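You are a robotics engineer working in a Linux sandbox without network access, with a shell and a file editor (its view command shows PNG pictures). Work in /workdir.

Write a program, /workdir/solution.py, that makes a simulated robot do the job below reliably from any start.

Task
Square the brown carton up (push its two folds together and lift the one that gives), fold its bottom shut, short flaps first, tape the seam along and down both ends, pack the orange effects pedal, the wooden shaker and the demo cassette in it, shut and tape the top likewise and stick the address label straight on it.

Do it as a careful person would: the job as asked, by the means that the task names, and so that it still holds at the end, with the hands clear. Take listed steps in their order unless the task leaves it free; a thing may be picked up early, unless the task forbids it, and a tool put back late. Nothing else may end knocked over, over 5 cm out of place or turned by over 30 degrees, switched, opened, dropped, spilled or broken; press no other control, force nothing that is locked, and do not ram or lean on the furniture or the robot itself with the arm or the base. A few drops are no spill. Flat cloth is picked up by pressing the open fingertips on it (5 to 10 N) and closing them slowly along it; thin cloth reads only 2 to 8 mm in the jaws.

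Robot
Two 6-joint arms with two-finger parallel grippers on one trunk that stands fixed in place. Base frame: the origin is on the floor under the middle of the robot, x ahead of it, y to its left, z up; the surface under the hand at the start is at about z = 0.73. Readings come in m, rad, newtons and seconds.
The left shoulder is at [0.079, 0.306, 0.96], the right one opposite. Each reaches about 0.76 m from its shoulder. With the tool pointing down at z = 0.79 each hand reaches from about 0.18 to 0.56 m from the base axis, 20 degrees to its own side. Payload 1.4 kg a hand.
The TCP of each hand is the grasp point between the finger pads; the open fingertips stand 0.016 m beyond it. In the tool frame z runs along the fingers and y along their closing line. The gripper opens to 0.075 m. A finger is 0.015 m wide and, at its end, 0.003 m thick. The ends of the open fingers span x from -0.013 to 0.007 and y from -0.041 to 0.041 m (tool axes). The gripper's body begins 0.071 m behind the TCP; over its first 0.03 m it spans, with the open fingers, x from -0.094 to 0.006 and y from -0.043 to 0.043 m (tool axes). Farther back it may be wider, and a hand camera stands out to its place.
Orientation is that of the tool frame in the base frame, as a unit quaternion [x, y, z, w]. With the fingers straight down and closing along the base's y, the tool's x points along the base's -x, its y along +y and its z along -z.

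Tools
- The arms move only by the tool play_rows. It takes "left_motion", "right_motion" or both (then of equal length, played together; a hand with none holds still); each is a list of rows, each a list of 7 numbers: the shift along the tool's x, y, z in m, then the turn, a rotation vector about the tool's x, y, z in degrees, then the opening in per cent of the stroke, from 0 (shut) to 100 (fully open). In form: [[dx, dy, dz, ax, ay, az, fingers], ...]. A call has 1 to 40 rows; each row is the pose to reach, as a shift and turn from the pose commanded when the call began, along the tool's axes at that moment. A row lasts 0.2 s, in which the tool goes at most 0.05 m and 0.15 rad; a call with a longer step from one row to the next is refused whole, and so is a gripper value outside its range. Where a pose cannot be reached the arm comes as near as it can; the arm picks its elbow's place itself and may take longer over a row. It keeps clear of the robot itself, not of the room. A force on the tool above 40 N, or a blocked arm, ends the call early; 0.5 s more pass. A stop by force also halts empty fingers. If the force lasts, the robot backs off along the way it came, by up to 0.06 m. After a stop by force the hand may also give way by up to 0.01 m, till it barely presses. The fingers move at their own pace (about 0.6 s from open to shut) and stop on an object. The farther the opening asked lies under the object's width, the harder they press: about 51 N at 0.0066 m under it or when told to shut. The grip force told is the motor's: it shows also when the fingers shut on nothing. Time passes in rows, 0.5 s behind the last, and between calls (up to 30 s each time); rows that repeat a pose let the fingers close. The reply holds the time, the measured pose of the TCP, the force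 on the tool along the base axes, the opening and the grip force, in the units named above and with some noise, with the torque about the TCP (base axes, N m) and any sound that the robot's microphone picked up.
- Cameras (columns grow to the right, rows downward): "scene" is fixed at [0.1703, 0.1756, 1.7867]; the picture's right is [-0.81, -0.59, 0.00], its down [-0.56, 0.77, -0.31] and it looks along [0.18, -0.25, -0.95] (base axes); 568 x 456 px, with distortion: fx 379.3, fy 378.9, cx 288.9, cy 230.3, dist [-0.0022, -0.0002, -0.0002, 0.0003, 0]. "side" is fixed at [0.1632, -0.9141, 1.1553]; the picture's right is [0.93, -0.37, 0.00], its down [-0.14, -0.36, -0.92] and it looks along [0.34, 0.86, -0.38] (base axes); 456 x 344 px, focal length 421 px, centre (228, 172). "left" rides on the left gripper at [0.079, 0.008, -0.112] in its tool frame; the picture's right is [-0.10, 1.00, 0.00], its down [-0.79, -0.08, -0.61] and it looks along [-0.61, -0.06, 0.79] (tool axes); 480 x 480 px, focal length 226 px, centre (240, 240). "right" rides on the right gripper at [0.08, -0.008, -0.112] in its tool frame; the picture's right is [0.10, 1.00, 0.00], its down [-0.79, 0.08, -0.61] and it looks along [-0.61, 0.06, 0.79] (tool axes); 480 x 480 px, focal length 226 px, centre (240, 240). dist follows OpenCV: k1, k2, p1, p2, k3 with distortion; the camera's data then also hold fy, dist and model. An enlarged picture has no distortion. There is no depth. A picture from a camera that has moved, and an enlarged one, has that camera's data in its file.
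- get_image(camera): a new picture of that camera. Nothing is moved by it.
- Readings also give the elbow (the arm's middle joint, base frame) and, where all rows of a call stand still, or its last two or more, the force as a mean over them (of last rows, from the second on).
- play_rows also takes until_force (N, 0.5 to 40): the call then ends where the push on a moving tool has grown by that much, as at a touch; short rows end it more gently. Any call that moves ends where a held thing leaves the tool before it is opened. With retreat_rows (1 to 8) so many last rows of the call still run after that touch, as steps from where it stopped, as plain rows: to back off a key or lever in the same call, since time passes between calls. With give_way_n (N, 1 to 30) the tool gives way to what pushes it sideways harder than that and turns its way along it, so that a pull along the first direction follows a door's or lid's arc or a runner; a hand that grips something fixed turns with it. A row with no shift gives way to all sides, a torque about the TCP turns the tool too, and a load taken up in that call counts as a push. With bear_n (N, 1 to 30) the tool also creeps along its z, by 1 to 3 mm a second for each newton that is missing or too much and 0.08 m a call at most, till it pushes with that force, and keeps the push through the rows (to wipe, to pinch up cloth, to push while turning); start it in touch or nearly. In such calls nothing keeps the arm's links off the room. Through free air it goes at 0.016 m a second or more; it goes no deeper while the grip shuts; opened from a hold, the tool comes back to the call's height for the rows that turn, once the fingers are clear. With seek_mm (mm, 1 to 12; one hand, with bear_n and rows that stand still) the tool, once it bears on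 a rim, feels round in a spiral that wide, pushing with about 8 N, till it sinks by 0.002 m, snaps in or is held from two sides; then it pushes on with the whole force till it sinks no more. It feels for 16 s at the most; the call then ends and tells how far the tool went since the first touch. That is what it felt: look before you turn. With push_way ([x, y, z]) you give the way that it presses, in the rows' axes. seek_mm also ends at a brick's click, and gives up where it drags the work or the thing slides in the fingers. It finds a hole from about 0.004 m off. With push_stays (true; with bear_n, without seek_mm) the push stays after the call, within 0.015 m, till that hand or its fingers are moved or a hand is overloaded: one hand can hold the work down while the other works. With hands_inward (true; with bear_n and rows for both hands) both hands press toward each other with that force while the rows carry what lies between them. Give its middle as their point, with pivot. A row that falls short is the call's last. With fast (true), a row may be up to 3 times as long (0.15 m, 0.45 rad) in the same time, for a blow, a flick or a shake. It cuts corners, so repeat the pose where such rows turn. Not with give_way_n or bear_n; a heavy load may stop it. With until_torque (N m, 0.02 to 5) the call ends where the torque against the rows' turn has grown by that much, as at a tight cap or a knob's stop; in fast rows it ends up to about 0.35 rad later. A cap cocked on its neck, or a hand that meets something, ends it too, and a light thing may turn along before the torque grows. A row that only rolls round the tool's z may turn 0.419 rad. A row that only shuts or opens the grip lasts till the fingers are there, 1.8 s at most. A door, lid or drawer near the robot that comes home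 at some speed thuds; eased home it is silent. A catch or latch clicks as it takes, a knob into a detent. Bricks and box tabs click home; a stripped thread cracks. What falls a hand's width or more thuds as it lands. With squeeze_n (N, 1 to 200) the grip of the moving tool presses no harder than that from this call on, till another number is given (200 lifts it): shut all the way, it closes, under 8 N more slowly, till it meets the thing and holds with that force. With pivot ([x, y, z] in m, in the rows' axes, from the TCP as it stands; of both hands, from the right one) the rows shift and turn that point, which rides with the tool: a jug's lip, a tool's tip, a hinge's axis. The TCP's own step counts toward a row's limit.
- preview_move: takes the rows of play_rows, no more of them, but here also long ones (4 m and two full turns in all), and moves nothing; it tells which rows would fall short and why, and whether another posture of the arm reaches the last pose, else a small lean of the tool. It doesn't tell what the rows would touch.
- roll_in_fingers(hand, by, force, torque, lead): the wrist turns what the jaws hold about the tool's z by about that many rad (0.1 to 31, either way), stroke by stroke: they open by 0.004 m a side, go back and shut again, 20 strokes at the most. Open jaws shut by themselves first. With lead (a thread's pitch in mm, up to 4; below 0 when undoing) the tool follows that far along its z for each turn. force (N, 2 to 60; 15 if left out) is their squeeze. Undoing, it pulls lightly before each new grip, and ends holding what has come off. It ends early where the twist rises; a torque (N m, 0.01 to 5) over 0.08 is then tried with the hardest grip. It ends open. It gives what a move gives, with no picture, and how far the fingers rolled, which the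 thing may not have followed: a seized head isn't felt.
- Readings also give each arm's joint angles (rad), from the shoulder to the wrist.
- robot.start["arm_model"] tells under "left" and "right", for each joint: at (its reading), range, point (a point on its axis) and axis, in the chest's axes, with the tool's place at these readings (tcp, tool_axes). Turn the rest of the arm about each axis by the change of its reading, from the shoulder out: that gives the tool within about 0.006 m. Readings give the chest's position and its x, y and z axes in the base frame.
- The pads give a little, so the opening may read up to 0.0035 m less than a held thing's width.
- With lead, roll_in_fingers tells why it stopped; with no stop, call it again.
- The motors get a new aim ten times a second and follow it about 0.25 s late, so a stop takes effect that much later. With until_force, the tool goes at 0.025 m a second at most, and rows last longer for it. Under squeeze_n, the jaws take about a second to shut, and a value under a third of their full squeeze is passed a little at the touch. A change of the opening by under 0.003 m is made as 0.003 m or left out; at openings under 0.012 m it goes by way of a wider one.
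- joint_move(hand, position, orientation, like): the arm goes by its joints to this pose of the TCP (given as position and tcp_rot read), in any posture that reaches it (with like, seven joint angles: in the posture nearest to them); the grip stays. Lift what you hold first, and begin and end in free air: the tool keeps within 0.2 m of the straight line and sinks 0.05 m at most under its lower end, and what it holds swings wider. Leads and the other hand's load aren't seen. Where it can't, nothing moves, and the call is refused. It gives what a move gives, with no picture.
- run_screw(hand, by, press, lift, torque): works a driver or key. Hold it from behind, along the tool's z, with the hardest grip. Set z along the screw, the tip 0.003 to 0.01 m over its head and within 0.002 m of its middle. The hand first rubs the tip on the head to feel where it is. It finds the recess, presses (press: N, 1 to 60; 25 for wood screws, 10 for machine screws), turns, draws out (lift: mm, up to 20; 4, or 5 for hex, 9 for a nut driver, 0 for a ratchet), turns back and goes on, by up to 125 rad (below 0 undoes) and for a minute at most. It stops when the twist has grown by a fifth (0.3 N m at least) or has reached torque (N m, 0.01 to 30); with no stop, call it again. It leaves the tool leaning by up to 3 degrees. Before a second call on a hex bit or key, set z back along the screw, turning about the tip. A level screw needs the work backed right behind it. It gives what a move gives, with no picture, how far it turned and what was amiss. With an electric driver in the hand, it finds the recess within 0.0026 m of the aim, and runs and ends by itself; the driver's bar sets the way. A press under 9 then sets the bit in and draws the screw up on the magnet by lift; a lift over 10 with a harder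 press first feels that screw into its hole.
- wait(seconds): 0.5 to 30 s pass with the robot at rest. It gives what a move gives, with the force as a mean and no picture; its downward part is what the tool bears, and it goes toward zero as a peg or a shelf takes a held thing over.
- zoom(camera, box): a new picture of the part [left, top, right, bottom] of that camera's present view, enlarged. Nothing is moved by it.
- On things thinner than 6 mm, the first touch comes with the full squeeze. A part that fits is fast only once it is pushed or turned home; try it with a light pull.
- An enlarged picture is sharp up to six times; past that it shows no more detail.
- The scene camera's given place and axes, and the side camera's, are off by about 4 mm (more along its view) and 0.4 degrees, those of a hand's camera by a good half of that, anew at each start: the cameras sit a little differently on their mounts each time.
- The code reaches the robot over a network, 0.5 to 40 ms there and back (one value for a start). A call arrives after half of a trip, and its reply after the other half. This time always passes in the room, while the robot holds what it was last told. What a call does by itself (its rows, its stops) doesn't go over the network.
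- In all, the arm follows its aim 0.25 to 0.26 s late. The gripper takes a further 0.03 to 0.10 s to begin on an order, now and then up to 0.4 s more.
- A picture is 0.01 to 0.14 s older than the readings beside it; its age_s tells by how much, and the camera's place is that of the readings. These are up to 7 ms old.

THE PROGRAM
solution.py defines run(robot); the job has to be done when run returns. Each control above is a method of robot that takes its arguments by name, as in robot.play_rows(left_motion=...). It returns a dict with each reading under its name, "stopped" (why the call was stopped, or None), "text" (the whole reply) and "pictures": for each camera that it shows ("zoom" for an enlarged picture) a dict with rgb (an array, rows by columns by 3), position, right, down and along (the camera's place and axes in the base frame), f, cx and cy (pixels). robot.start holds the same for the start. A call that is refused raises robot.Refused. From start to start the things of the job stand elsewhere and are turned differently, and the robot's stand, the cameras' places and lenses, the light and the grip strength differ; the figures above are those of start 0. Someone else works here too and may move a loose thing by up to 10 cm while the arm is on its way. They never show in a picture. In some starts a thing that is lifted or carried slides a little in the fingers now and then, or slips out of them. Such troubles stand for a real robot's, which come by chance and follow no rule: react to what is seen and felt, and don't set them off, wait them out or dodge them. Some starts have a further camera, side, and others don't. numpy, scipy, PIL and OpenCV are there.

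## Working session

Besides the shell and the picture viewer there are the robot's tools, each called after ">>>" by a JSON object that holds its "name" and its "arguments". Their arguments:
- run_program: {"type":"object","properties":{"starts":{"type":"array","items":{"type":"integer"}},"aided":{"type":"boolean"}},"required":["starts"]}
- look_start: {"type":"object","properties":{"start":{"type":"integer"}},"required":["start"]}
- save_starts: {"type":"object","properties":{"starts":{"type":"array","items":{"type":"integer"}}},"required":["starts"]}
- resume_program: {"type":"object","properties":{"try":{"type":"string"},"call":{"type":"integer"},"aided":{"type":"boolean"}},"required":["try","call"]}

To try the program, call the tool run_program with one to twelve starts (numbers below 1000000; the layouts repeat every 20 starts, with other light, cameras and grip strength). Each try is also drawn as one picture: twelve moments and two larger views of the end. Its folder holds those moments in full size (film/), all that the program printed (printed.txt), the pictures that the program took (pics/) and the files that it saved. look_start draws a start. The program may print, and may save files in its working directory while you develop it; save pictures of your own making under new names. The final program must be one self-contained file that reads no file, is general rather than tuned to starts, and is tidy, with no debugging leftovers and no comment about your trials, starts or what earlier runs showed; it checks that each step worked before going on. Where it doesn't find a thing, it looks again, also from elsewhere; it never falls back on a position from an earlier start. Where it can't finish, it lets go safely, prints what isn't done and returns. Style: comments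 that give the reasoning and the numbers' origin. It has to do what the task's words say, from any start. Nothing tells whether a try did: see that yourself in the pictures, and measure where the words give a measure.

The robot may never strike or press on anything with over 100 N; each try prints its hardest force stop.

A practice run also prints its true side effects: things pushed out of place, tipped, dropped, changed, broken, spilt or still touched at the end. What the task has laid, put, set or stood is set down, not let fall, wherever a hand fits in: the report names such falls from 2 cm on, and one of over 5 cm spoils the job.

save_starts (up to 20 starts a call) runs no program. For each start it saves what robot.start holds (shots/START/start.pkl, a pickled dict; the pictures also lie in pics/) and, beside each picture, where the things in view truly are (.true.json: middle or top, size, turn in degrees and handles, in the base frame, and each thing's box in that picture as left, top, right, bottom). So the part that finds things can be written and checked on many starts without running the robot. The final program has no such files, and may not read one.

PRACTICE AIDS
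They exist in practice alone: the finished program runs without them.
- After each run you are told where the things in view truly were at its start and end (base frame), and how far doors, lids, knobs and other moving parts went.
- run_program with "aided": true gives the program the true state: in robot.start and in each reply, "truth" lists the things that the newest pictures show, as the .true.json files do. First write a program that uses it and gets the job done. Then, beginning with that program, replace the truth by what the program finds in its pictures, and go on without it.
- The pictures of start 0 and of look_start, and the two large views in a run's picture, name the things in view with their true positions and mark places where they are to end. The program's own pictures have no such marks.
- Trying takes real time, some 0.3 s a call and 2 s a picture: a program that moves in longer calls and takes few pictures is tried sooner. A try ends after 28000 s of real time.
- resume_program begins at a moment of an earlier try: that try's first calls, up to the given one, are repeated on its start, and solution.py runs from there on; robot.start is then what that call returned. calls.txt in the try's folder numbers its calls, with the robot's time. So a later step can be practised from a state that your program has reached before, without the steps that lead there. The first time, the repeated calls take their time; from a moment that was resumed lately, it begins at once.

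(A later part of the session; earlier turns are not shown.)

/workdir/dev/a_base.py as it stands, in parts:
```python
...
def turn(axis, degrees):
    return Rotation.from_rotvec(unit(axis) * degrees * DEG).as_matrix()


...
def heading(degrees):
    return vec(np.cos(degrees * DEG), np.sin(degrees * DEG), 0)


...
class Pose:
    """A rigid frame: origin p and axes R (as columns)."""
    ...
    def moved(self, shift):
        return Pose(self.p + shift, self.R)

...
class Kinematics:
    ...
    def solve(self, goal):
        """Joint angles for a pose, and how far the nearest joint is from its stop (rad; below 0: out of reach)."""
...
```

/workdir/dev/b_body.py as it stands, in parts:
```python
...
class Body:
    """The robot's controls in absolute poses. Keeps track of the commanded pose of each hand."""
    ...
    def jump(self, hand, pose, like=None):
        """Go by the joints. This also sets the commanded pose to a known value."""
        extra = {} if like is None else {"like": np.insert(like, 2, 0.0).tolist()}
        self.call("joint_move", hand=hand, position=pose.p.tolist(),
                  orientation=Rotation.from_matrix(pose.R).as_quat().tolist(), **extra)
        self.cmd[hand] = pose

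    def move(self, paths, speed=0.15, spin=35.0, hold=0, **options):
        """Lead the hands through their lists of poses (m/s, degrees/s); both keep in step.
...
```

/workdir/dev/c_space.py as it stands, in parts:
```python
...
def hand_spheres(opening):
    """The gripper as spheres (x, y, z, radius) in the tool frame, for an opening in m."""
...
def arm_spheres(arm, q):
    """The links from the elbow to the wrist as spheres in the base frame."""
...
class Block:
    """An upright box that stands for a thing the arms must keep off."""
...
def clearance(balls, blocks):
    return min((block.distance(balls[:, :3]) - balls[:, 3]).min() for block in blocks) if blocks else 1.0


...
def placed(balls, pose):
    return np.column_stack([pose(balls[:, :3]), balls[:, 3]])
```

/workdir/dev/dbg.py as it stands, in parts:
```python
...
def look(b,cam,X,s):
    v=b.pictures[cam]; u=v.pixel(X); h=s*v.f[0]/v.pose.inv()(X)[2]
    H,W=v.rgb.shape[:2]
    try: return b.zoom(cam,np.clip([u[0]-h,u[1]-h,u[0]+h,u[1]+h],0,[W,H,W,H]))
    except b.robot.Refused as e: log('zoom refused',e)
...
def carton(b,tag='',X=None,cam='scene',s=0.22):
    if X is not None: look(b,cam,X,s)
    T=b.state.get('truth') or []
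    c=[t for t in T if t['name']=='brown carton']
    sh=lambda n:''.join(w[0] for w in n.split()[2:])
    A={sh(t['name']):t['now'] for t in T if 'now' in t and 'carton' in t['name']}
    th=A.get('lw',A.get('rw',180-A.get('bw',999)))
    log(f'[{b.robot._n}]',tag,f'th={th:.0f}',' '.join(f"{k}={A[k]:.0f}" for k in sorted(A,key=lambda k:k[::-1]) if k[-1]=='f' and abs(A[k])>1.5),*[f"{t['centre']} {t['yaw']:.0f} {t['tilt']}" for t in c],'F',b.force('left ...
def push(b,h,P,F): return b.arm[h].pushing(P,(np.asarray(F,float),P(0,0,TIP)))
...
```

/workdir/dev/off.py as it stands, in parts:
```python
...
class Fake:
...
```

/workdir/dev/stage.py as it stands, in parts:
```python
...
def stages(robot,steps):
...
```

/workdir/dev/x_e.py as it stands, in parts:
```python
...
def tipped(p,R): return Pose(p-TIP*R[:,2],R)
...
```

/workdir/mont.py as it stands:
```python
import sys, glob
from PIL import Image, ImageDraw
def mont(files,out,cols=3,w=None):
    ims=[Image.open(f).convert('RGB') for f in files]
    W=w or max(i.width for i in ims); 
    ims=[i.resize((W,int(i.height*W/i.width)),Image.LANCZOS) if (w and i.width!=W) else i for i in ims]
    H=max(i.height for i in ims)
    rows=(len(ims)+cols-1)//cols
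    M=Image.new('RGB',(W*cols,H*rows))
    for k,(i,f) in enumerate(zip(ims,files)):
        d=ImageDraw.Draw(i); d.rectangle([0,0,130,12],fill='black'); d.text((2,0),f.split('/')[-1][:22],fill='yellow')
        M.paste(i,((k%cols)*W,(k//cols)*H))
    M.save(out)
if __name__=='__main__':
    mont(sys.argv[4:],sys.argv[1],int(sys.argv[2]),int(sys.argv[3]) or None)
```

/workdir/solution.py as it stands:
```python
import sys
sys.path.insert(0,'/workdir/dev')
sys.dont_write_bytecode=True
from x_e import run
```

```bash
cd /workdir; cat dev/dbg.py dev/stage.py dev/x_e.py; cat go.sh last.sh
```

```text
import pickle, os, json
from b_body import *
from PIL import Image
np.set_printoptions(precision=4,suppress=True,linewidth=200)
_log=None
def log(*a):
    global _log
    if _log is None: _log=open('log.txt','a')
    print(*a,file=_log); _log.flush()
def save(name,rgb): Image.fromarray(np.ascontiguousarray(rgb)).save(name if name.endswith('.png') else name+'.png')
def st(b,h,tag=''):
    P=b.pose(h); e=P.p-b.cmd[h].p
    log(f"[{b.robot._n} t={b.state['t']:.0f}] {tag} {h}: p",np.round(P.p,4),'lag',np.round(e*1000,1),'rot',np.round(rotvec(P.R@b.cmd[h].R.T)/DEG,1),'F',b.force(h),'w',b.width(h),'q',np.round(b.joints(h),2), b.state.get('stopped') or '')
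def look(b,cam,X,s):
    v=b.pictures[cam]; u=v.pixel(X); h=s*v.f[0]/v.pose.inv()(X)[2]
    H,W=v.rgb.shape[:2]
    try: return b.zoom(cam,np.clip([u[0]-h,u[1]-h,u[0]+h,u[1]+h],0,[W,H,W,H]))
    except b.robot.Refused as e: log('zoom refused',e)
def handlook(b,cam,X,s):
    b.pictures[cam]=View(dict(rgb=np.zeros((480,480,3),np.uint8),position=(0,0,0),right=(1,0,0),down=(0,1,0),along=(0,0,1),f=226,cx=240,cy=240))
    sg=1 if cam=='left' else -1
    Rm=Rotation.from_matrix(np.column_stack([[-0.1*sg,1,0],[-0.79,-0.08*sg,-0.61],[-0.61,-0.06*sg,0.79]])).as_matrix()
    b.pictures[cam].pose=b.pose(cam)*Pose([0.08,0.008*sg,-0.112],Rm)
    return look(b,cam,X,s)
def truth(b,word):
    return [t for t in b.state.get('truth') or [] if word in t['name']]
def angles(b,tag=''):
    log(tag,' '.join(f"{t['name'].replace('brown carton ','').replace(' flap','')}={t['now']:.0f}" for t in b.state.get('truth') or [] if 'now' in t))
from c_space import *
import glob as _g
def things(n):
    T={}
    for f in _g.glob(f'/workdir/shots/{n%20}/pics/*.true.json'):
        for t in json.load(open(f))['things']: T[t['name']]=t
    return T
def blocks_of(n,gun=None):
    T=things(n); B=[]
    for k,t in T.items():
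        if 'size' in t and 'centre' in t and 'carton' not in k and 'label' not in k and 'gun' not in k:
            B.append(Block(k,Pose(t['centre'],turn(UP,t['yaw'])),t['size']))
    t=T['address label']; F=Pose(t['centre'],turn(UP,t['yaw']))
    B.append(Block('feeder',Pose(F(0,0.026,-0.038),F.R),(0.12,0.118,0.075))); B.append(Block('label',F,(0.076,0.114,0.004)))
    B.append(Block('plate',Pose((0.015,0,0.89)),(0.23,0.76,0.03)))
    if gun is not None:
        B+= [Block('roll',Pose(gun(0.036,0.009,0),gun.R),(0.108,0.108,0.058)),Block('handle',Pose(gun(-0.088,-0.017,0),gun.R),(0.13,0.024,0.032)),Block('head',Pose(gun(0.125,-0.035,0),gun.R),(0.06,0.06,0.058))]
    return B
def check(b,h,P,B,opening=0,tag=''):
    q,m=b.arm[h].solve(P); s=np.vstack([placed(hand_spheres(opening),P),arm_spheres(b.arm[h],q)])
    c=[(clearance(s,[k]),k.name) for k in B]
    low=(s[8:,2]-s[8:,3]); 
    return f'{tag} {h} margin {m:.2f} q {np.round(q,2)} clear {min(c)[0]*1000:.0f} {min(c)[1]}'
_call=Body.call
_rec=[]
def _spy(self,name,**a):
    r=_call(self,name,**a)
    if r.get('stopped'): log(f"  !! call {self.robot._n}:",r['stopped'][:110])
    if 'sound' in r.get('text','') or 'microphone' in r.get('text',''): log('  !! heard:',[l for l in r['text'].split('\n') if 'sound' in l or 'microphone' in l])
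    return r
Body.call=_spy
def rec(b,h):
    _rec.append((h,b.cmd[h],b.pose(h),b.joints(h),b.force(h),np.array(b.state[h+'_ft_torque']))); pickle.dump(_rec,open('rec.pkl','wb'))
def rate(b,h,P,B,opening=0):
    q,m=b.arm[h].solve(P); s=np.vstack([placed(hand_spheres(opening),P),arm_spheres(b.arm[h],q)])
    return m,clearance(s,B)
def land(b,h,f,z0=0.0,deep=0.012):
    """f(z) -> pose; returns the read height at which the tip rests"""
    z=z0-deep
    for k in range(4):
        b.move({h:f(z)},speed=0.06)
        if b.force(h)[2]>3: break
        z-=0.008
    return z+(b.pose(h)(0,0,TIP)-f(z)(0,0,TIP))[2]
def carton(b,tag='',X=None,cam='scene',s=0.22):
    if X is not None: look(b,cam,X,s)
    T=b.state.get('truth') or []
    c=[t for t in T if t['name']=='brown carton']
    sh=lambda n:''.join(w[0] for w in n.split()[2:])
    A={sh(t['name']):t['now'] for t in T if 'now' in t and 'carton' in t['name']}
    th=A.get('lw',A.get('rw',180-A.get('bw',999)))
    log(f'[{b.robot._n}]',tag,f'th={th:.0f}',' '.join(f"{k}={A[k]:.0f}" for k in sorted(A,key=lambda k:k[::-1]) if k[-1]=='f' and abs(A[k])>1.5),*[f"{t['centre']} {t['yaw']:.0f} {t['tilt']}" for t in c],'F',b.force('left'),b.force('right'))
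def push(b,h,P,F): return b.arm[h].pushing(P,(np.asarray(F,float),P(0,0,TIP)))
def pick(b,h,points,alongs,B,sides=None,opening=0):
    best=None
    for al in alongs:
        for sd in (sides if sides is not None else [heading(a) for a in range(0,360,15)]):
            r=np.array([rate(b,h,by_tip(p,al,sd),B,opening) for p in points]).min(0)
            s=min(r[0]/0.4,r[1]/0.04)+0.1*r[0]
            if best is None or s>best[0]: best=(s,al,sd,r)
    log('pick',h,np.round(unit(best[1]),2),round(bearing(best[2])),np.round(best[3],3))
    if best[3][0]<0.02: raise Failed('no pose')
    return lambda p: by_tip(p,best[1],best[2])

def resumed(robot,n):
    """Body for a resumed run: the start data come from the saved start."""
    S=pickle.load(open(f'/workdir/shots/{n%20}/start.pkl','rb')) if 'arm_model' not in robot.start else None
    if S is not None:
        d=dict(S); d.update({k:v for k,v in robot.start.items() if k!='pictures'}); robot.start=d
    return Body(robot)
from dbg import *
import types, glob as _glob
def which(robot):
    for n in range(20):
        S=pickle.load(open(f'/workdir/shots/{n}/start.pkl','rb'))
        if np.abs(np.array(S['left_position'])-robot.start['left_position']).max()<0.002 and np.abs(np.array(S['right_position'])-robot.start['right_position']).max()<0.002: return n
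def key(state): return '%.2f_%.4f_%.4f'%(state['t'],sum(state['left_position']),sum(state['right_position']))
def stages(robot,steps):
    if robot.start['t']>0:
        num=lambda k: np.array([float(x) for x in k.split('_')])
        far=lambda f: np.abs((num(os.path.basename(f)[:-4])-num(key(robot.start)))*(1,300,300)).sum()
        f=min(_glob.glob('/workdir/ck/*.pkl'),key=far); log('resume',f,key(robot.start))
        b,S,done,off=pickle.load(open(f,'rb')); b.robot=robot
    else:
        b=Body(robot); S=types.SimpleNamespace(n=which(robot)); done=None; off=0
    names=[s.__name__ for s in steps]
    for s in steps[names.index(done)+1 if done else 0:]:
        s(b,S)
        b.wait(0.5); n=off+robot._n-1; b.robot=None
        pickle.dump((b,S,s.__name__,n),open(f'/workdir/ck/{key(b.state)}.pkl','wb')); b.robot=robot
        log(f'MARK {s.__name__} call {n} t={b.state["t"]:.0f}')
from stage import *
C=Pose([0.375,-0.185,0.73],turn(UP,-90)); u,v,_=C.R.T
B=blocks_of(9,Pose([0.424,-0.571,0.759],turn(UP,10)))
V=-0.04
def L(x,z): return by_tip(C(x,V,z),u*1.0-UP+v*0.35,-v)
def R(x,z,k=0): return by_tip(C(x,V,z),-u*(1.0-0.3*k)-UP+v*(0.6+0.05*k),-v)
def arc(a,dz=0,du=0): return R(0.105+du+0.15*np.cos(a*DEG),dz+0.15*np.sin(a*DEG),min(a/60,1))
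M=C(0.05,0,0.08)
def square(b,S):
    b.jump('left',L(-0.122,0.08)); b.jump('right',R(0.275,0.08))
    b.move({'left':[0,L(-0.122,0.02)],'right':[6/0.75,R(0.275,0.025)]},hold=4)
    zl=S.zl=land(b,'left',lambda z:L(-0.122,z),0.003); zr=S.zr=land(b,'right',lambda z:R(0.275,z),0.004); log(zl,zr,b.width('right'))
    go=lambda F,P,dn,a=0,du=0: b.move({'left':push(b,'left',L(-0.108+du,zl),1.0*F*u-UP*(2+0.1*F)),'right':push(b,'right',P,-F*(u*np.cos(a*DEG*0.42)+UP*np.sin(a*DEG*0.42))-UP*dn)},speed=0.04,spin=15,hold=2)
    go(5,R(0.258,zr),2); go(10,R(0.258,zr),1)
    for F in (10,13,16,19,22):
        go(F,R(0.258,zr+0.008),-0.5)
        carton(b,f'lift {F}',M,'side')
        if [t['now'] for t in truth(b,'t wall')][0]>4: break
    else: raise Failed('shut')
    for a,F,du in ((8,16,0),(15,16,0),(25,13,0),(40,9,0),(60,6,0),(80,4.5,0),(95,4,0)):
        go(F,arc(a,zr-0.003,du),0,a,du)
        carton(b,f'arc {a}',M,'side'); log('    tip',np.round(C.inv()(b.pose('right')(0,0,TIP)),4),np.round(C.inv()(b.pose('left')(0,0,TIP)),4),'lag',[round(b.pose(h).gap(b.cmd[h])[0],3) for h in HANDS])
def over(b,S):
    def hold(a,dn,F=1.5): b.move({'right':push(b,'right',arc(a,S.zr-0.003,0),-F*u-dn*UP)},speed=0.04,hold=2)
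    hold(102,7,1); carton(b,'down',M,'side')
    b.move({'left':[L(-0.125,0.02),L(-0.25,0.17),L(-0.3,0.25)]}); carton(b,'left away',M,'side')
    for a in (115,125,135):
        hold(a,5,0.5); carton(b,f'arc {a}',M,'side')
    for a,dn in ((120,1),(105,0),(90,0)):
        hold(a,dn,0); carton(b,f'back {a}',M,'side')
    b.move({'right':b.cmd['right'].moved(0.05*u+0.05*UP)},speed=0.04); carton(b,f'free',M,'side'); b.wait(10); carton(b,f'free',M,'side')
def lean(n,s0,down,fwd):
    """tool axes: perpendicular to the wall (inward normal n) with spin s0 about u, then leant"""
    R0=turn(u,s0)@aim(n,UP); a=unit(n+np.tan(fwd*DEG)*v-np.tan(down*DEG)*UP); ax=np.cross(n,a)
    return turn(ax,np.degrees(np.arcsin(np.linalg.norm(ax))))@R0
def tipped(p,R): return Pose(p-TIP*R[:,2],R)
def choose(b,h,way):
    """way: (point, spin, down)"""
    n=u if h=='left' else -u; best=None
    for s0 in range(0,360,10):
        for fwd in (-30,-15,0,15,30,45):
            r=np.array([rate(b,h,tipped(p,lean(n,s0+s,d,fwd)),B) for p,s,d in way]).min(0); sc=min(r[0]/0.4,r[1]/0.03)+0.1*r[0]-abs(fwd)/200
            if best is None or sc>best[0]: best=(sc,s0,fwd,r)
    log(h,best); return lambda p,s,d: tipped(p,lean(n,best[1]+s,d,best[2]))
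def stand(b,S,dry=False):
    c=C(0.008,-0.005,0.078); off=-0.025*v
    ends={'left':-u,'right':u}
    way=[(c+off,0,35),(c+off+0.13*UP,0,20),(c+0.15*UP,-50,20),(c+0.15*UP,-96,20),(c+0.07*UP,-96,35)]
    f={h:choose(b,h,[(p+ends[h]*0.108,s,d) for p,s,d in way]) for h in HANDS}
    if dry: return
    at=lambda h,k,out=0,up=0: f[h](way[k][0]+ends[h]*(0.108+out)+up*UP,*way[k][1:])
    sq=lambda k,F,w=0.4: b.move({h:push(b,h,at(h,k),-F*ends[h]+w*UP) for h in HANDS},speed=0.06,spin=25,hold=2)
    for h in HANDS: b.jump(h,at(h,0,0.05,0.1))
    b.move({h:[0,at(h,0,0.02)] for h in HANDS},hold=2)
    sq(0,0,0); carton(b,'touch',M,'side'); sq(0,5,0); carton(b,'squeeze',M,'side')
    for dz in (0,0.015,0.03,0.05,0.08):
        b.move({h:push(b,h,at(h,0,0,dz),-5*ends[h]+0.4*UP) for h in HANDS},speed=0.06,hold=2)
        carton(b,f'up {dz}',M,'side',0.2); log([np.round(C.inv()(b.pose(h)(0,0,TIP)),3) for h in HANDS])
        for h in HANDS: handlook(b,h,b.pose(h)(0,0,TIP),0.06)
    return
    b.move({h:[at(h,4,0.02),at(h,4,0.06,0.1)] for h in HANDS},speed=0.06); carton(b,'free',M+0.05*UP,'side',0.28)
def tilt(b):
    t=[t for t in b.state['truth'] if t['name']=='brown carton']; return t[0] if t else None
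def pivot(b,S,dry=False):
    h='right'; U=0.1067+0.135/np.tan(84*DEG); v0=-0.103
    P=lambda V,z,l: by_tip(C(U,V,z),v*np.sin(l*DEG)-UP*np.cos(l*DEG),-v-UP*np.sign(l)*0.01).turned(v,6)
    way=[(v0,0.18,15),(v0,0.128,15),(v0,0.17,15),(v0,0.21,10),(v0,0.245,10),(-0.09,0.262,10),(-0.05,0.265,10),(0.0,0.26,8),(0.04,0.243,8),(0.07,0.228,8)]
    log(np.round([rate(b,h,P(*w),B) for w in way],3).tolist())
    if dry: return
    b.jump(h,P(v0,0.21,15)); b.move({h:[40,P(*way[0]),P(*way[1])]},speed=0.06,hold=2); carton(b,'down',M,'side'); handlook(b,h,b.pose(h).p,0.06)
    b.move({h:[0]},hold=8,squeeze_n=3); carton(b,'shut',M,'side'); log(b.width(h),b.state[h+'_gripper_force']); handlook(b,h,b.pose(h).p,0.06)
    for w in way[2:]:
        b.move({h:P(*w)},speed=0.06); carton(b,f'{w} w={b.width(h)}',M+0.06*UP,'side',0.26)
    b.move({h:[40,40,40,P(0.07,0.27,12)]},speed=0.06,squeeze_n=200); carton(b,'free',M+0.06*UP,'side',0.26)
def law(b,S):
    h='right'
    def P(a,r=0.062): return by_tip(C(0.016,-0.05-r*np.cos(a*DEG)-0.004*np.sin(a*DEG),0.153-r*np.sin(a*DEG)+0.004*np.cos(a*DEG)),v*(0.15+a/200)-UP,-v)
    b.jump(h,P(-30)); b.move({h:[0,P(-10)]},hold=2)
    for seq in ((3,8,15),(15,25,35),(35,50,65)):
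        for a in seq: b.move({h:P(a)},speed=0.04,hold=3); carton(b,f'a {a}',M,'side'); 
        for a in (seq[-1]-12,seq[-1]-25,-10): b.move({h:P(a)},speed=0.04,hold=3); carton(b,f'   back {a}',M,'side')
def boxK(x,y,hd,up):
    """standing carton; hd heading of u; up=+1 upright"""
    X=heading(hd); Z=up*UP
    return Pose((x,y,0.73+0.1267),np.column_stack([X,np.cross(Z,X),Z]))
def stand2(b,S,dry=False):
    h='left'; K0=Pose(C(0.008,0.005,0.078),np.column_stack([u,-UP,v]))
    lam=18
    P=by_tip(C(-0.1067+0.075/np.tan(84*DEG),0.005-0.125+0.018,0.075),v*np.sin(lam*DEG)-UP*np.cos(lam*DEG),v).turned(v,6)
    g=K0.inv()*P; K1=boxK(0.385,-0.16,-62,-1)
    Ka=K0.moved(0.10*UP); Kb=K1.moved(0.05*UP)
    way=[P.moved(-0.04*v+0.12*UP),P.moved(-0.04*v),P]+[K*g for K in [Ka]+[Ka.toward(Kb,s) for s in (0.25,0.5,0.75,1)]+[K1]]+[(K1*g).moved(0.05*UP)]
    for W in way: log(check(b,h,W,B,0.04))
    if dry: return
    b.jump('right',by_tip(vec(0.35,-0.45,1.0),vec(0.3,0,-1),vec(-1,0,0)))
    b.jump(h,way[0]); b.move({h:[50,way[1],way[2]]},speed=0.08,hold=2); carton(b,'at',M,'side'); handlook(b,h,b.pose(h).p,0.06)
    b.move({h:[0]},hold=5); carton(b,f'shut {b.width(h)}',M,'side'); handlook(b,h,b.pose(h).p,0.06)
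    for W in way[3:-1]:
        b.move({h:push(b,h,W,0.8*UP)},speed=0.08,spin=25); carton(b,f'w={b.width(h)}',M+0.06*UP,'side',0.26)
    b.move({h:[50,50,50,way[-1]]},speed=0.06); carton(b,'free',M+0.06*UP,'side',0.26)
    log([t for t in b.state['truth'] if 'carton' in t['name']])
def stand3(b,S,dry=False):
    h='right'; lam=45; a=v*np.sin(lam*DEG)-UP*np.cos(lam*DEG)
    E=C(0.016,0.005-0.125,0.155)           # middle of the upper flap's free edge
    R=aim(a,u); upv=np.cross(u,a); upv*=np.sign(upv[2])
    ins=0.024; gap=ins*np.tan((90-lam)*DEG)
    P=Pose(E+a*(ins-TIP)+upv*gap/2,R)
    # carton frames while it hinges in the fingers: flap edge on the tool axis
    def hand(tau,V,lean):
        z=0.25*np.sin(tau*DEG)+0.155*np.cos(tau*DEG)
        Rr=turn(u,-(lam-lean))@R; return Pose(C(0.016,V,z)+Rr[:,2]*(ins-TIP),Rr)
    way=[P.moved(-0.05*a+0.03*UP),P.moved(-0.05*a),P,hand(10,-0.11,45),hand(20,-0.10,45),hand(32,-0.08,45),hand(45,-0.06,45),hand(60,-0.03,30),hand(75,0.02,15),hand(84,0.05,6),hand(90,0.06,0)]
    for W in way: log(check(b,h,W,B,0.04))
    if dry: return
    b.jump(h,way[0]); b.move({h:[(gap+0.016)/0.00075,way[1],way[2]]},speed=0.08,hold=2); carton(b,'at',M,'side'); handlook(b,h,b.pose(h).p,0.06)
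    b.move({h:[0]},hold=6,squeeze_n=10); carton(b,f'shut {b.width(h)}',M,'side'); handlook(b,h,b.pose(h).p,0.06)
    for k,W in enumerate(way[3:]):
        b.move({h:W},speed=0.08,spin=25,**({'squeeze_n':200} if k==4 else {})); carton(b,f'w={b.width(h)}',M+0.06*UP,'side',0.26)
    b.move({h:[50,50,50,way[-1].moved(0.035*UP).turned(u,8)]},speed=0.06); carton(b,'free',M+0.06*UP,'side',0.26)
def run(robot): stages(robot,[square,over,stand3])
if __name__=='__main__':
    from off import Fake
    b=Body(Fake(9))
    import dbg; log=print; stand3(b,None,True)
#!/bin/bash
# go.sh module : make solution.py a stub that runs dev/<module>.run
cat > /workdir/solution.py <<EOT
import sys
sys.path.insert(0,'/workdir/dev')
sys.dont_write_bytecode=True
from $1 import run
EOT
#!/bin/bash
# last.sh [cols] [width]: log of the newest run, and a montage of its pictures in v/a.png
d=$(ls -dt /workdir/runs/*/ | head -1); echo $d; cat $d/log.txt | cut -c1-220
python3 /workdir/mont.py /workdir/v/a.png ${1:-3} ${2:-0} $(ls $d/pics/*.png | grep -v /000_)
```

```bash
cd /workdir; cat runs/037_start9/log.txt | cut -c1-200; ls runs/037_start9 runs/037_start9/pics runs/037_start9/film; cat dev/gunlib.py dev/off.py; cat dev/x_t2.py
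```

```text
resume /workdir/ck/58.10_1.4475_0.9198.pkl 58.10_1.4472_0.9200
 right margin 0.51 q [ 1.2  -0.56  2.54  0.81  2.29 -0.51] clear 62 plate
 right margin 0.41 q [ 1.2  -0.52  2.65  0.66  2.29 -0.51] clear 37 plate
 right margin 0.30 q [ 1.   -0.38  2.76  0.27  2.21 -0.73] clear 47 plate
 right margin 0.40 q [ 0.99 -0.47  2.66  0.46  2.21 -0.74] clear 64 plate
 right margin 0.52 q [ 0.95 -0.5   2.53  0.58  2.18 -0.79] clear 73 plate
 right margin 0.66 q [ 0.86 -0.48  2.4   0.65  2.14 -0.88] clear 74 plate
 right margin 0.76 q [ 0.79 -0.44  2.29  0.67  2.09 -0.95] clear 75 plate
 right margin 0.61 q [ 0.61 -0.2   1.98  0.92  1.86 -1.03] clear 80 plate
 right margin 0.38 q [ 0.45  0.14  1.61  1.15  1.68 -1.13] clear 80 plate
 right margin 0.22 q [ 0.39  0.38  1.35  1.32  1.61 -1.18] clear 76 plate
 right margin 0.12 q [ 0.36  0.51  1.21  1.42  1.57 -1.21] clear 73 plate
[4] at th=84  [0.38, -0.185, 0.732] -90 0 F [0.3 0.4 0.4] [-0.9 -0.4  0.2]
[7] shut 0.0205 th=80 bbf=-5 [0.387, -0.181, 0.732] -92 0 F [ 0.6 -0.8 -0.3] [-0.1 -1.   1.9]
[10] w=0.0148 th=80 bbf=-9 [0.366, -0.178, 0.741] -92 7 F [0.2 0.  0.8] [-0.7  1.2 -0.4]
[12] w=0.0088 th=79 bbf=-10 [0.346, -0.175, 0.763] -92 17 F [ 0.6  0.9 -0.5] [-0.6 -0.2  0. ]
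[14] w=0.0034 th=78 bbf=-12 [0.324, -0.169, 0.788] -91 30 F [-0.2 -0.1  0.5] [ 0.7 -0.6  0.3]
[16] w=0.0031 th=77 bbf=-4 [0.31, -0.167, 0.81] -91 40 F [-0.1  0.1  0.2] [-0.3 -0.7 -1.4]
[18] w=0.0031 th=77 bbf=-4 [0.298, -0.164, 0.83] -91 53 F [-0.1  0.2 -1. ] [-0.1 -0.6  1.2]
[20] w=0.0031 th=77 bbf=-3 [0.316, -0.163, 0.843] -92 67 F [ 0.4  0.2 -0.6] [ 0.4 -1.3  0.7]
[22] w=0.0031 th=76 bbf=3 [0.289, -0.163, 0.857] -90 87 F [ 0.6 -0.8 -0.2] [-1.7 -0.1 -1.4]
[24] w=0.003 th=76  [0.286, -0.164, 0.856] -90 90 F [-0.2  0.5 -0.9] [-2.8  0.3  1.6]
[26] free th=76  [0.286, -0.164, 0.856] -90 90 F [ 0.6 -0.8  0.2] [-0.7  0.1  0.4]
MARK stand3 call 73 t=80
runs/037_start9:
calls.txt
film
film.png
log.txt
pics
printed.txt
solution.py

runs/037_start9/film:
00_57s.png
01_57s.png
02_63s.png
03_63s.png
04_69s.png
05_69s.png
06_74s.png
07_74s.png
08_80s.png
09_80s.png
10_80s.png
11_80s.png

runs/037_start9/pics:
062_zoom.json
062_zoom.png
063_zoom.json
063_zoom.png
065_zoom.json
065_zoom.png
066_zoom.json
066_zoom.png
068_zoom.json
068_zoom.png
071_zoom.json
071_zoom.png
073_zoom.json
073_zoom.png
075_zoom.json
075_zoom.png
077_zoom.json
077_zoom.png
080_zoom.json
080_zoom.png
082_zoom.json
082_zoom.png
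084_zoom.json
084_zoom.png
086_zoom.json
086_zoom.png
from dbg import *
ROLLER=vec(0.1415,-0.05,0)
def grip(gx,gam,flip=True,deep=0.0):
    z=vec(np.sin(gam*DEG),0,-np.cos(gam*DEG))
    return Pose(vec(gx,-0.017,0)+z*deep,aim(z,vec(1 if flip else -1,0,0)))
def gun(roller,t,psi):
    x=-(UP*np.cos(psi*DEG)+t*np.sin(psi*DEG)); z=np.cross(UP,t); R=np.column_stack([x,np.cross(z,x),z])
    return Pose(roller-R@ROLLER,R)
def jpath(b,h,P,n=6):
    q0=b.arm[h].solve(b.cmd[h])[0]; q1=b.arm[h].solve(P)[0]
    return [b.arm[h].chain(q0+(q1-q0)*s)[0] for s in np.linspace(0,1,n+1)[1:-1]]+[P]
import sys; sys.path.insert(0,'/workdir/dev')
from dbg import *
import glob
def load(path):
    d=json.load(open(path[:-4]+'.json')); d['rgb']=np.array(Image.open(path).convert('RGB')); return View(d)
def ortho(v,F,xr,yr,res=0.0005,grid=0.01):
    xs=np.arange(xr[0],xr[1],res); ys=np.arange(yr[1],yr[0],-res)
    X,Y=np.meshgrid(xs,ys); P=F(np.stack([X,Y,0*X],-1)); u=v.pixel(P).astype(np.float32)
    im=cv2.remap(v.rgb,u[...,0],u[...,1],cv2.INTER_CUBIC)
    if grid:
        o=im.copy()
        for x in np.arange(np.ceil(xr[0]/grid),xr[1]/grid):
            c=int(round((x*grid-xr[0])/res)); cv2.line(o,(c,0),(c,len(ys)),(255,255,0) if x%5==0 else (255,255,255),1)
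            if x%5==0: cv2.putText(im,f'{x*grid*1000:.0f}',(c+2,12),0,0.4,(255,255,0));cv2.putText(o,f'{x*grid*1000:.0f}',(c+2,12),0,0.4,(255,255,0))
        for y in np.arange(np.ceil(yr[0]/grid),yr[1]/grid):
            c=int(round((yr[1]-y*grid)/res)); cv2.line(o,(0,c),(len(xs),c),(255,255,0) if y%5==0 else (255,255,255),1)
            if y%5==0: cv2.putText(im,f'{y*grid*1000:.0f}',(2,c-2),0,0.4,(255,255,0));cv2.putText(o,f'{y*grid*1000:.0f}',(2,c-2),0,0.4,(255,255,0))
        im=cv2.addWeighted(im,0.8,o,0.2,0)
    return im
class Fake:
    def __init__(s,n): s.start=pickle.load(open(f'/workdir/shots/{n}/start.pkl','rb'))
def things(n):
    T={}
    for f in glob.glob(f'/workdir/shots/{n}/pics/*.true.json'):
        for t in json.load(open(f))['things']: T[t['name']]=t
    return T
from gunlib import *
def run(robot):
    log(sorted(robot.start.keys()), list(robot.start['pictures']))
    b=resumed(robot,9); h='right'
    b.pictures={k:View(d) for k,d in pickle.load(open('/workdir/runs/028_start9/start.pkl','rb'))['pictures'].items()} if os.path.exists('/workdir/runs/028_start9/start.pkl') else {k:View(d) for k,d in pickle.load(open('/workdir/shots/9/start.pkl','rb'))['pictures'].items()}
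    C=Pose([0.375,-0.185,0.73],turn(UP,-90))
    g=grip(-0.055,25,deep=0.006); b.grip={'left':0,'right':0}
    t=heading(118); S=C(0.2,0.09,0.012+0.012)
    b.cmd[h]=gun(S+UP*0.10,t,20)*g
    def at(s,z,psi,F=0,pull=0):
        G=gun(S+t*s+UP*z,t,psi)
        return b.arm[h].pushing(G*g,(4.3*UP,G(0.025,0,0)),(-F*UP+pull*t,G(ROLLER)))
    def see(tag,s=0.06,cams=('side',)):
        G=b.pose(h)*g.inv(); X=G(ROLLER)
        for c in cams: look(b,c,X,s)
        log(b.robot._n,tag,'roller',np.round(X,4),'psi',round(np.degrees(np.arctan2(-G.R[:,0]@t,-G.R[2,0])),1),'F',b.force(h),[(t['centre'],t['tilt']) for t in truth(b,'gun')],[t['name'] for t in truth(b,'tape') if 'gun' not in t['name']])
    b.move({h:at(0,0.02,20)},speed=0.08,hold=3); see('over')
    for F in (3,8,14):
        b.move({h:at(0,-0.002,20,F)},speed=0.05,hold=4); see(f'press {F}')
    for s in (0.03,0.06):
        b.move({h:at(s,-0.002,20,14)},speed=0.04,hold=3); see(f'roll {s}')
    for psi in (-10,-35):
        b.move({h:at(0.06,-0.002,psi,14)},speed=0.04,hold=3); see(f'psi {psi}')
    b.move({h:at(0.09,-0.002,-35,14)},speed=0.04,hold=3); see('roll')
    for psi in (20,50,70):
        b.move({h:at(0.09,-0.002,psi,10)},speed=0.04,hold=3); see(f'psi {psi}')
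    b.move({h:at(0.12,-0.002,70,10)},speed=0.04,hold=3); see('roll')
    b.move({h:at(0.13,0.04,40)},speed=0.04,hold=3); see('lift',0.12,cams=('side','scene'))
```

View /workdir/v/scenes0.png

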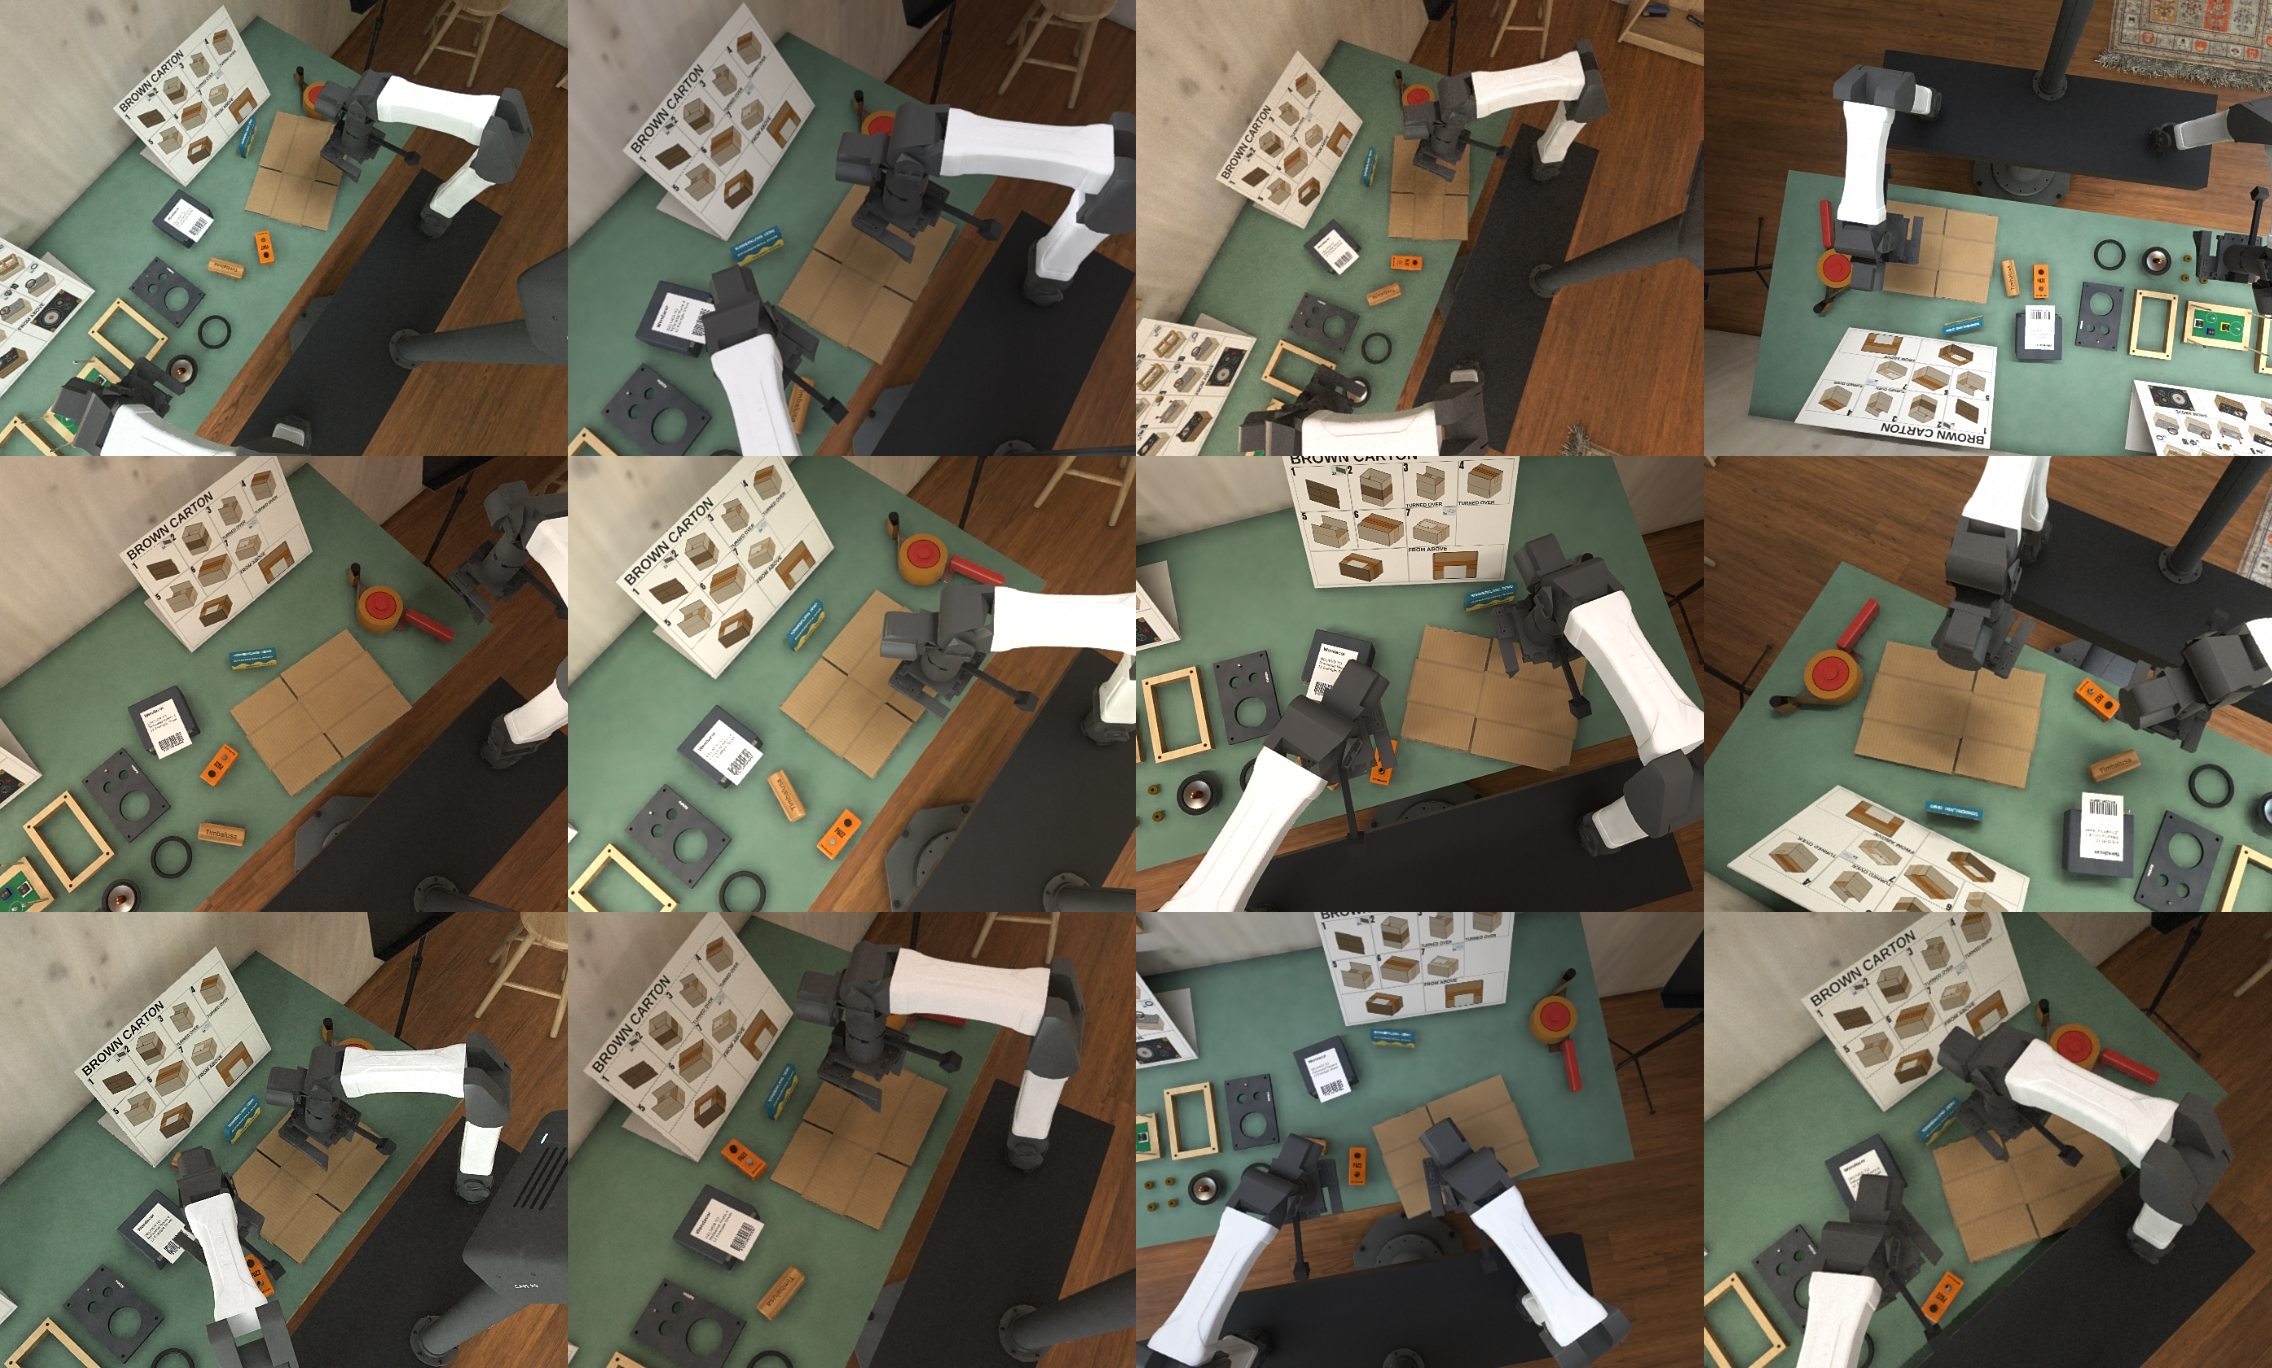

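```bash
cd /workdir; cat runs/031_start9/log.txt | cut -c1-200; python3 mont.py v/a.png 2 0 runs/037_start9/film/11_80s.png runs/037_start9/pics/086_zoom.png; cat runs/037_start9/calls.txt | tail -5 | cut -c1-200
```

```text
0.007804429952327892 0.003313920680730005 0.0053
  !! call 7: stopped in row 6 (right hand): the force on the tool passed its limit at 40 N (the readings are from after the
[10] lift 10 th=3  [0.374, -0.185, 0.733] -89 1 F [0.9 8.4 4.3] [-0.9 -9.7 -0.4]
[12] lift 13 th=5  [0.374, -0.185, 0.732] -89 0 F [ 0.2 10.2  2.5] [ -0.3 -12.5   0.7]
[14] arc 8 th=10  [0.374, -0.184, 0.732] -89 0 F [-0.7 14.   3.6] [ -0.3 -16.8   1.2]
    tip [ 0.2476 -0.0431  0.0255] [-0.1013 -0.0438  0.0126] lag [np.float64(0.059), np.float64(0.073)]
[16] arc 15 th=16  [0.375, -0.184, 0.732] -89 0 F [ 0.  14.5  2.6] [ -0.2 -15.6   1.8]
    tip [ 0.2444 -0.0421  0.0407] [-0.1015 -0.0438  0.0125] lag [np.float64(0.059), np.float64(0.073)]
[18] arc 25 th=27  [0.375, -0.184, 0.732] -89 0 F [ 0.  12.1  3.2] [  0.8 -11.6   2.6]
    tip [ 0.2352 -0.0414  0.0677] [-0.1024 -0.0437  0.0115] lag [np.float64(0.045), np.float64(0.057)]
[20] arc 40 th=44  [0.375, -0.183, 0.732] -89 0 F [-1.   8.1  2.4] [ 0.9 -7.8  3.3]
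    tip [ 0.2123 -0.0405  0.1021] [-0.1042 -0.0438  0.0101] lag [np.float64(0.028), np.float64(0.035)]
[22] arc 60 th=65  [0.375, -0.184, 0.732] -89 0 F [-0.4  5.2  2.3] [ 0.8 -4.   2.9]
    tip [ 0.1699 -0.0413  0.1342] [-0.1046 -0.0429  0.0094] lag [np.float64(0.014), np.float64(0.019)]
[24] arc 80 th=85  [0.374, -0.185, 0.733] -90 1 F [0.5 2.  1.1] [ 0.2 -2.3  2.1]
    tip [ 0.1235 -0.0439  0.1482] [-0.1049 -0.0428  0.0092] lag [np.float64(0.007), np.float64(0.01)]
[26] arc 95 th=100  [0.372, -0.185, 0.733] -90 1 F [0.3 3.  2.1] [-0.1 -2.2  1.1]
    tip [ 0.0859 -0.0456  0.1483] [-0.1051 -0.0428  0.0091] lag [np.float64(0.005), np.float64(0.007)]
MARK square call 26 t=28
[29] down th=105  [0.374, -0.185, 0.733] -89 1 F [-0.5  1.   2.3] [ 0.5 -0.2  4.6]
[31] left away th=104  [0.374, -0.185, 0.732] -89 0 F [-0.2  0.4 -1.1] [-0.1  0.3  4. ]
[33] arc 115 th=118  [0.374, -0.185, 0.732] -89 0 F [-0.1  0.2  0.2] [ 0.  -0.2  3.1]
[35] arc 125 th=128  [0.374, -0.185, 0.732] -89 0 F [-0.8 -0.2 -0.1] [-0.1  0.   2.8]
[37] arc 135 th=135 rbf=2 [0.379, -0.181, 0.732] -91 0 F [-0.8 -0.9  0. ] [-0.7 -2.3  8.2]
[39] back 120 th=123 rbf=2 [0.378, -0.185, 0.732] -91 0 F [-1.1  0.9 -0.3] [ 1.1 -0.2  0.9]
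[41] back 105 th=107  [0.38, -0.185, 0.732] -90 0 F [-0.3 -0.2 -0.2] [-0.9  0.3 -1.1]
[43] back 90 th=92  [0.38, -0.185, 0.732] -90 0 F [0.3 0.5 0.6] [0.1 0.4 0.4]
[45] free th=84  [0.38, -0.185, 0.732] -90 0 F [ 0.2 -0.2 -0.6] [-1.   0.7 -0.4]
[47] free th=84  [0.38, -0.185, 0.732] -90 0 F [-0.5 -0.5  0.2] [ 0.  -0.4 -0.1]
MARK over call 47 t=58
69 76.5 s play_rows
70 76.6 s zoom
71 78.5 s play_rows
72 78.6 s zoom
73 79.6 s wait
```

View /workdir/v/a.png

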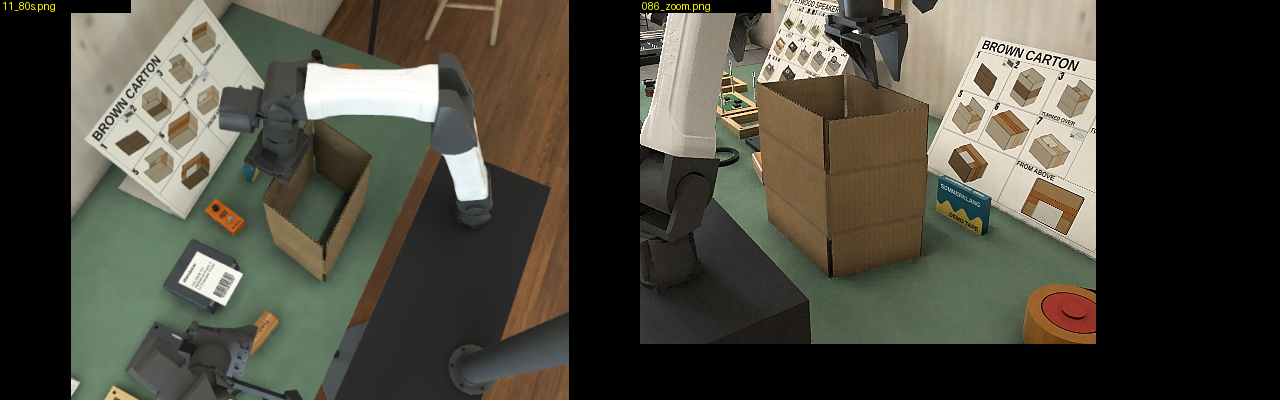

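```bash
cd /workdir; cat > dev/x_f.py <<'EOF'
from x_e import *
import x_e
HALF=vec(0.1067,0.0767)
def hinge(K,side,rim): 
    s=K.R@side; return K(side[0]*HALF[0],side[1]*HALF[1],rim),s
def flapdir(s,phi): return UP*np.cos(phi*DEG)-s*np.sin(phi*DEG), s*np.cos(phi*DEG)+UP*np.sin(phi*DEG)
def panel(K,side,rim,phi):
    h,s=hinge(K,side,rim); d,n=flapdir(s,phi)
    return Block('flap',Pose(h+d*0.0375,np.column_stack([d,np.cross(n,d),n])),(0.075,0.142 if side[0] else 0.206,0.0033))
def walls(K,rim):
    return [Block('wall',Pose(K(s*HALF[0],0,rim/2),K.R),(0.0033,0.153,rim)) for s in (1,-1)]+[Block('wall',Pose(K(0,s*HALF[1],rim/2),K.R),(0.213,0.0033,rim)) for s in (1,-1)]
X,Y=vec(1,0,0),vec(0,1,0)
def standing(b):
    T=b.state['truth']; c=[t for t in T if t['name']=='brown carton'][0]
    A={t['name'].split()[2]:t['now'] for t in T if 'now' in t and 'wall' in t['name']}
    th=A.get('left',A.get('right',180-A.get('back',999)))
    uu=heading(c['yaw']); n=np.cross(UP,uu); p=np.array(c['centre']); p[2]=0.73
    return p+0.0767*(n*np.sin(th*DEG)+uu*np.cos(th*DEG)),c['yaw'],th
def flap_pose(K,side,rim,phi,r,lam,fwd,roll,along=0,off=0.004):
    h,s=hinge(K,side,rim); d,n=flapdir(s,phi); t=np.cross(UP,s)
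    R=turn(s,fwd)@turn(t,lam)@turn(UP,roll)@aim(-UP,s)
    return tipped(h+r*d+off*n+along*t,R),n
def lam_of(phi): return np.interp(phi,[0,60,90,120,150],[55,50,42,32,18])
def plan_short(b,K,rim,phis,r):
    out={}
    for h,side in (('left',-X),('right',X)):
        c=[]
        for roll in range(-120,121,15):
            for fwd in (-25,-12,0,12,25):
                m=[]
                for phi in phis:
                    P,_=flap_pose(K,side,rim,phi,r,lam_of(phi),fwd,roll); q,mg=b.arm[h].solve(P)
                    s=np.vstack([placed(hand_spheres(0),P),arm_spheres(b.arm[h],q)])
                    m.append((mg,clearance(s,B+[panel(K,y,rim,0) for y in (Y,-Y)]),(K.inv()(s[:,:3])@side-s[:,3]).min()))
                m=np.min(m,0); c.append((min(m[0]/0.3,m[1]/0.025,m[2]/0.015+0.3),roll,fwd,np.round(m,3)))
        c.sort(key=lambda x:-x[0]); log(h,c[:2]); out[h]=(side,c[0][1],c[0][2])
    return out
def short(b,S,dry=False):
    if dry: p,yaw,th=vec(0.36,-0.181,0.73),-90,76
    else: look(b,'scene',vec(0.36,-0.18,0.9),0.2); p,yaw,th=standing(b); log(p,yaw,th)
    K=Pose(p,turn(UP,yaw)); rim=0.177; r=0.052
    pl=plan_short(b,K,rim,(0,45,90,120,150),r)
    if dry: return
    def at(h,phi,F=0,off=0.004):
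        side,roll,fwd=pl[h]; P,n=flap_pose(K,side,rim,phi,r,lam_of(phi),fwd,roll,off=off); return push(b,h,P,-F*n)
    b.jump('right',at('right',0,0,0.04).moved(0.06*UP))
    b.jump('left',at('left',0,0,0.04).moved(0.06*UP))
    b.move({h:[0,at(h,0,0,0.04),at(h,0,0,0.012)] for h in HANDS},hold=2)
    Mx=K(0,0,0.2)
    for phi,F in ((0,1),(15,3),(30,4),(60,5),(90,5)):
        b.move({h:at(h,phi,F) for h in HANDS},speed=0.06,hold=2); carton(b,f'phi {phi}',Mx,'scene',0.16)
    def back(a):
        b.move({h:[at(h,x,0) for x in np.linspace(a,a-75,4)] for h in HANDS},speed=0.06,hold=2); carton(b,f'back',Mx,'side',0.16)
    back(90)
    for top in (120,150):
        for phi in np.arange(top-45,top+1,15): b.move({h:at(h,phi,5) for h in HANDS},speed=0.06,hold=1)
        carton(b,f'phi {phi}',Mx,'scene',0.16)
        back(top)
    b.move({h:at(h,20,0,0.05) for h in HANDS}); carton(b,f'free',Mx,'scene',0.16)
def run(robot): stages(robot,[square,over,stand3,short])
if __name__=='__main__':
    from off import Fake
    b=Body(Fake(9)); log=print; short(b,None,True)
EOF
cd dev; time python3 x_f.py; cd ..; ./go.sh x_f
```

```text
left [(np.float64(1.0660513746663776), 0, 0, array([0.44 , 0.031, 0.011])), (np.float64(0.6857107435195444), -30, 12, array([0.256, 0.017, 0.014]))]
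right [(np.float64(0.5344045347515741), -75, 25, array([0.218, 0.013, 0.048])), (np.float64(0.3370131432191923), -90, 25, array([0.221, 0.008, 0.054]))]
real	0m1.235s
user	0m1.214s
sys	0m0.080s
```

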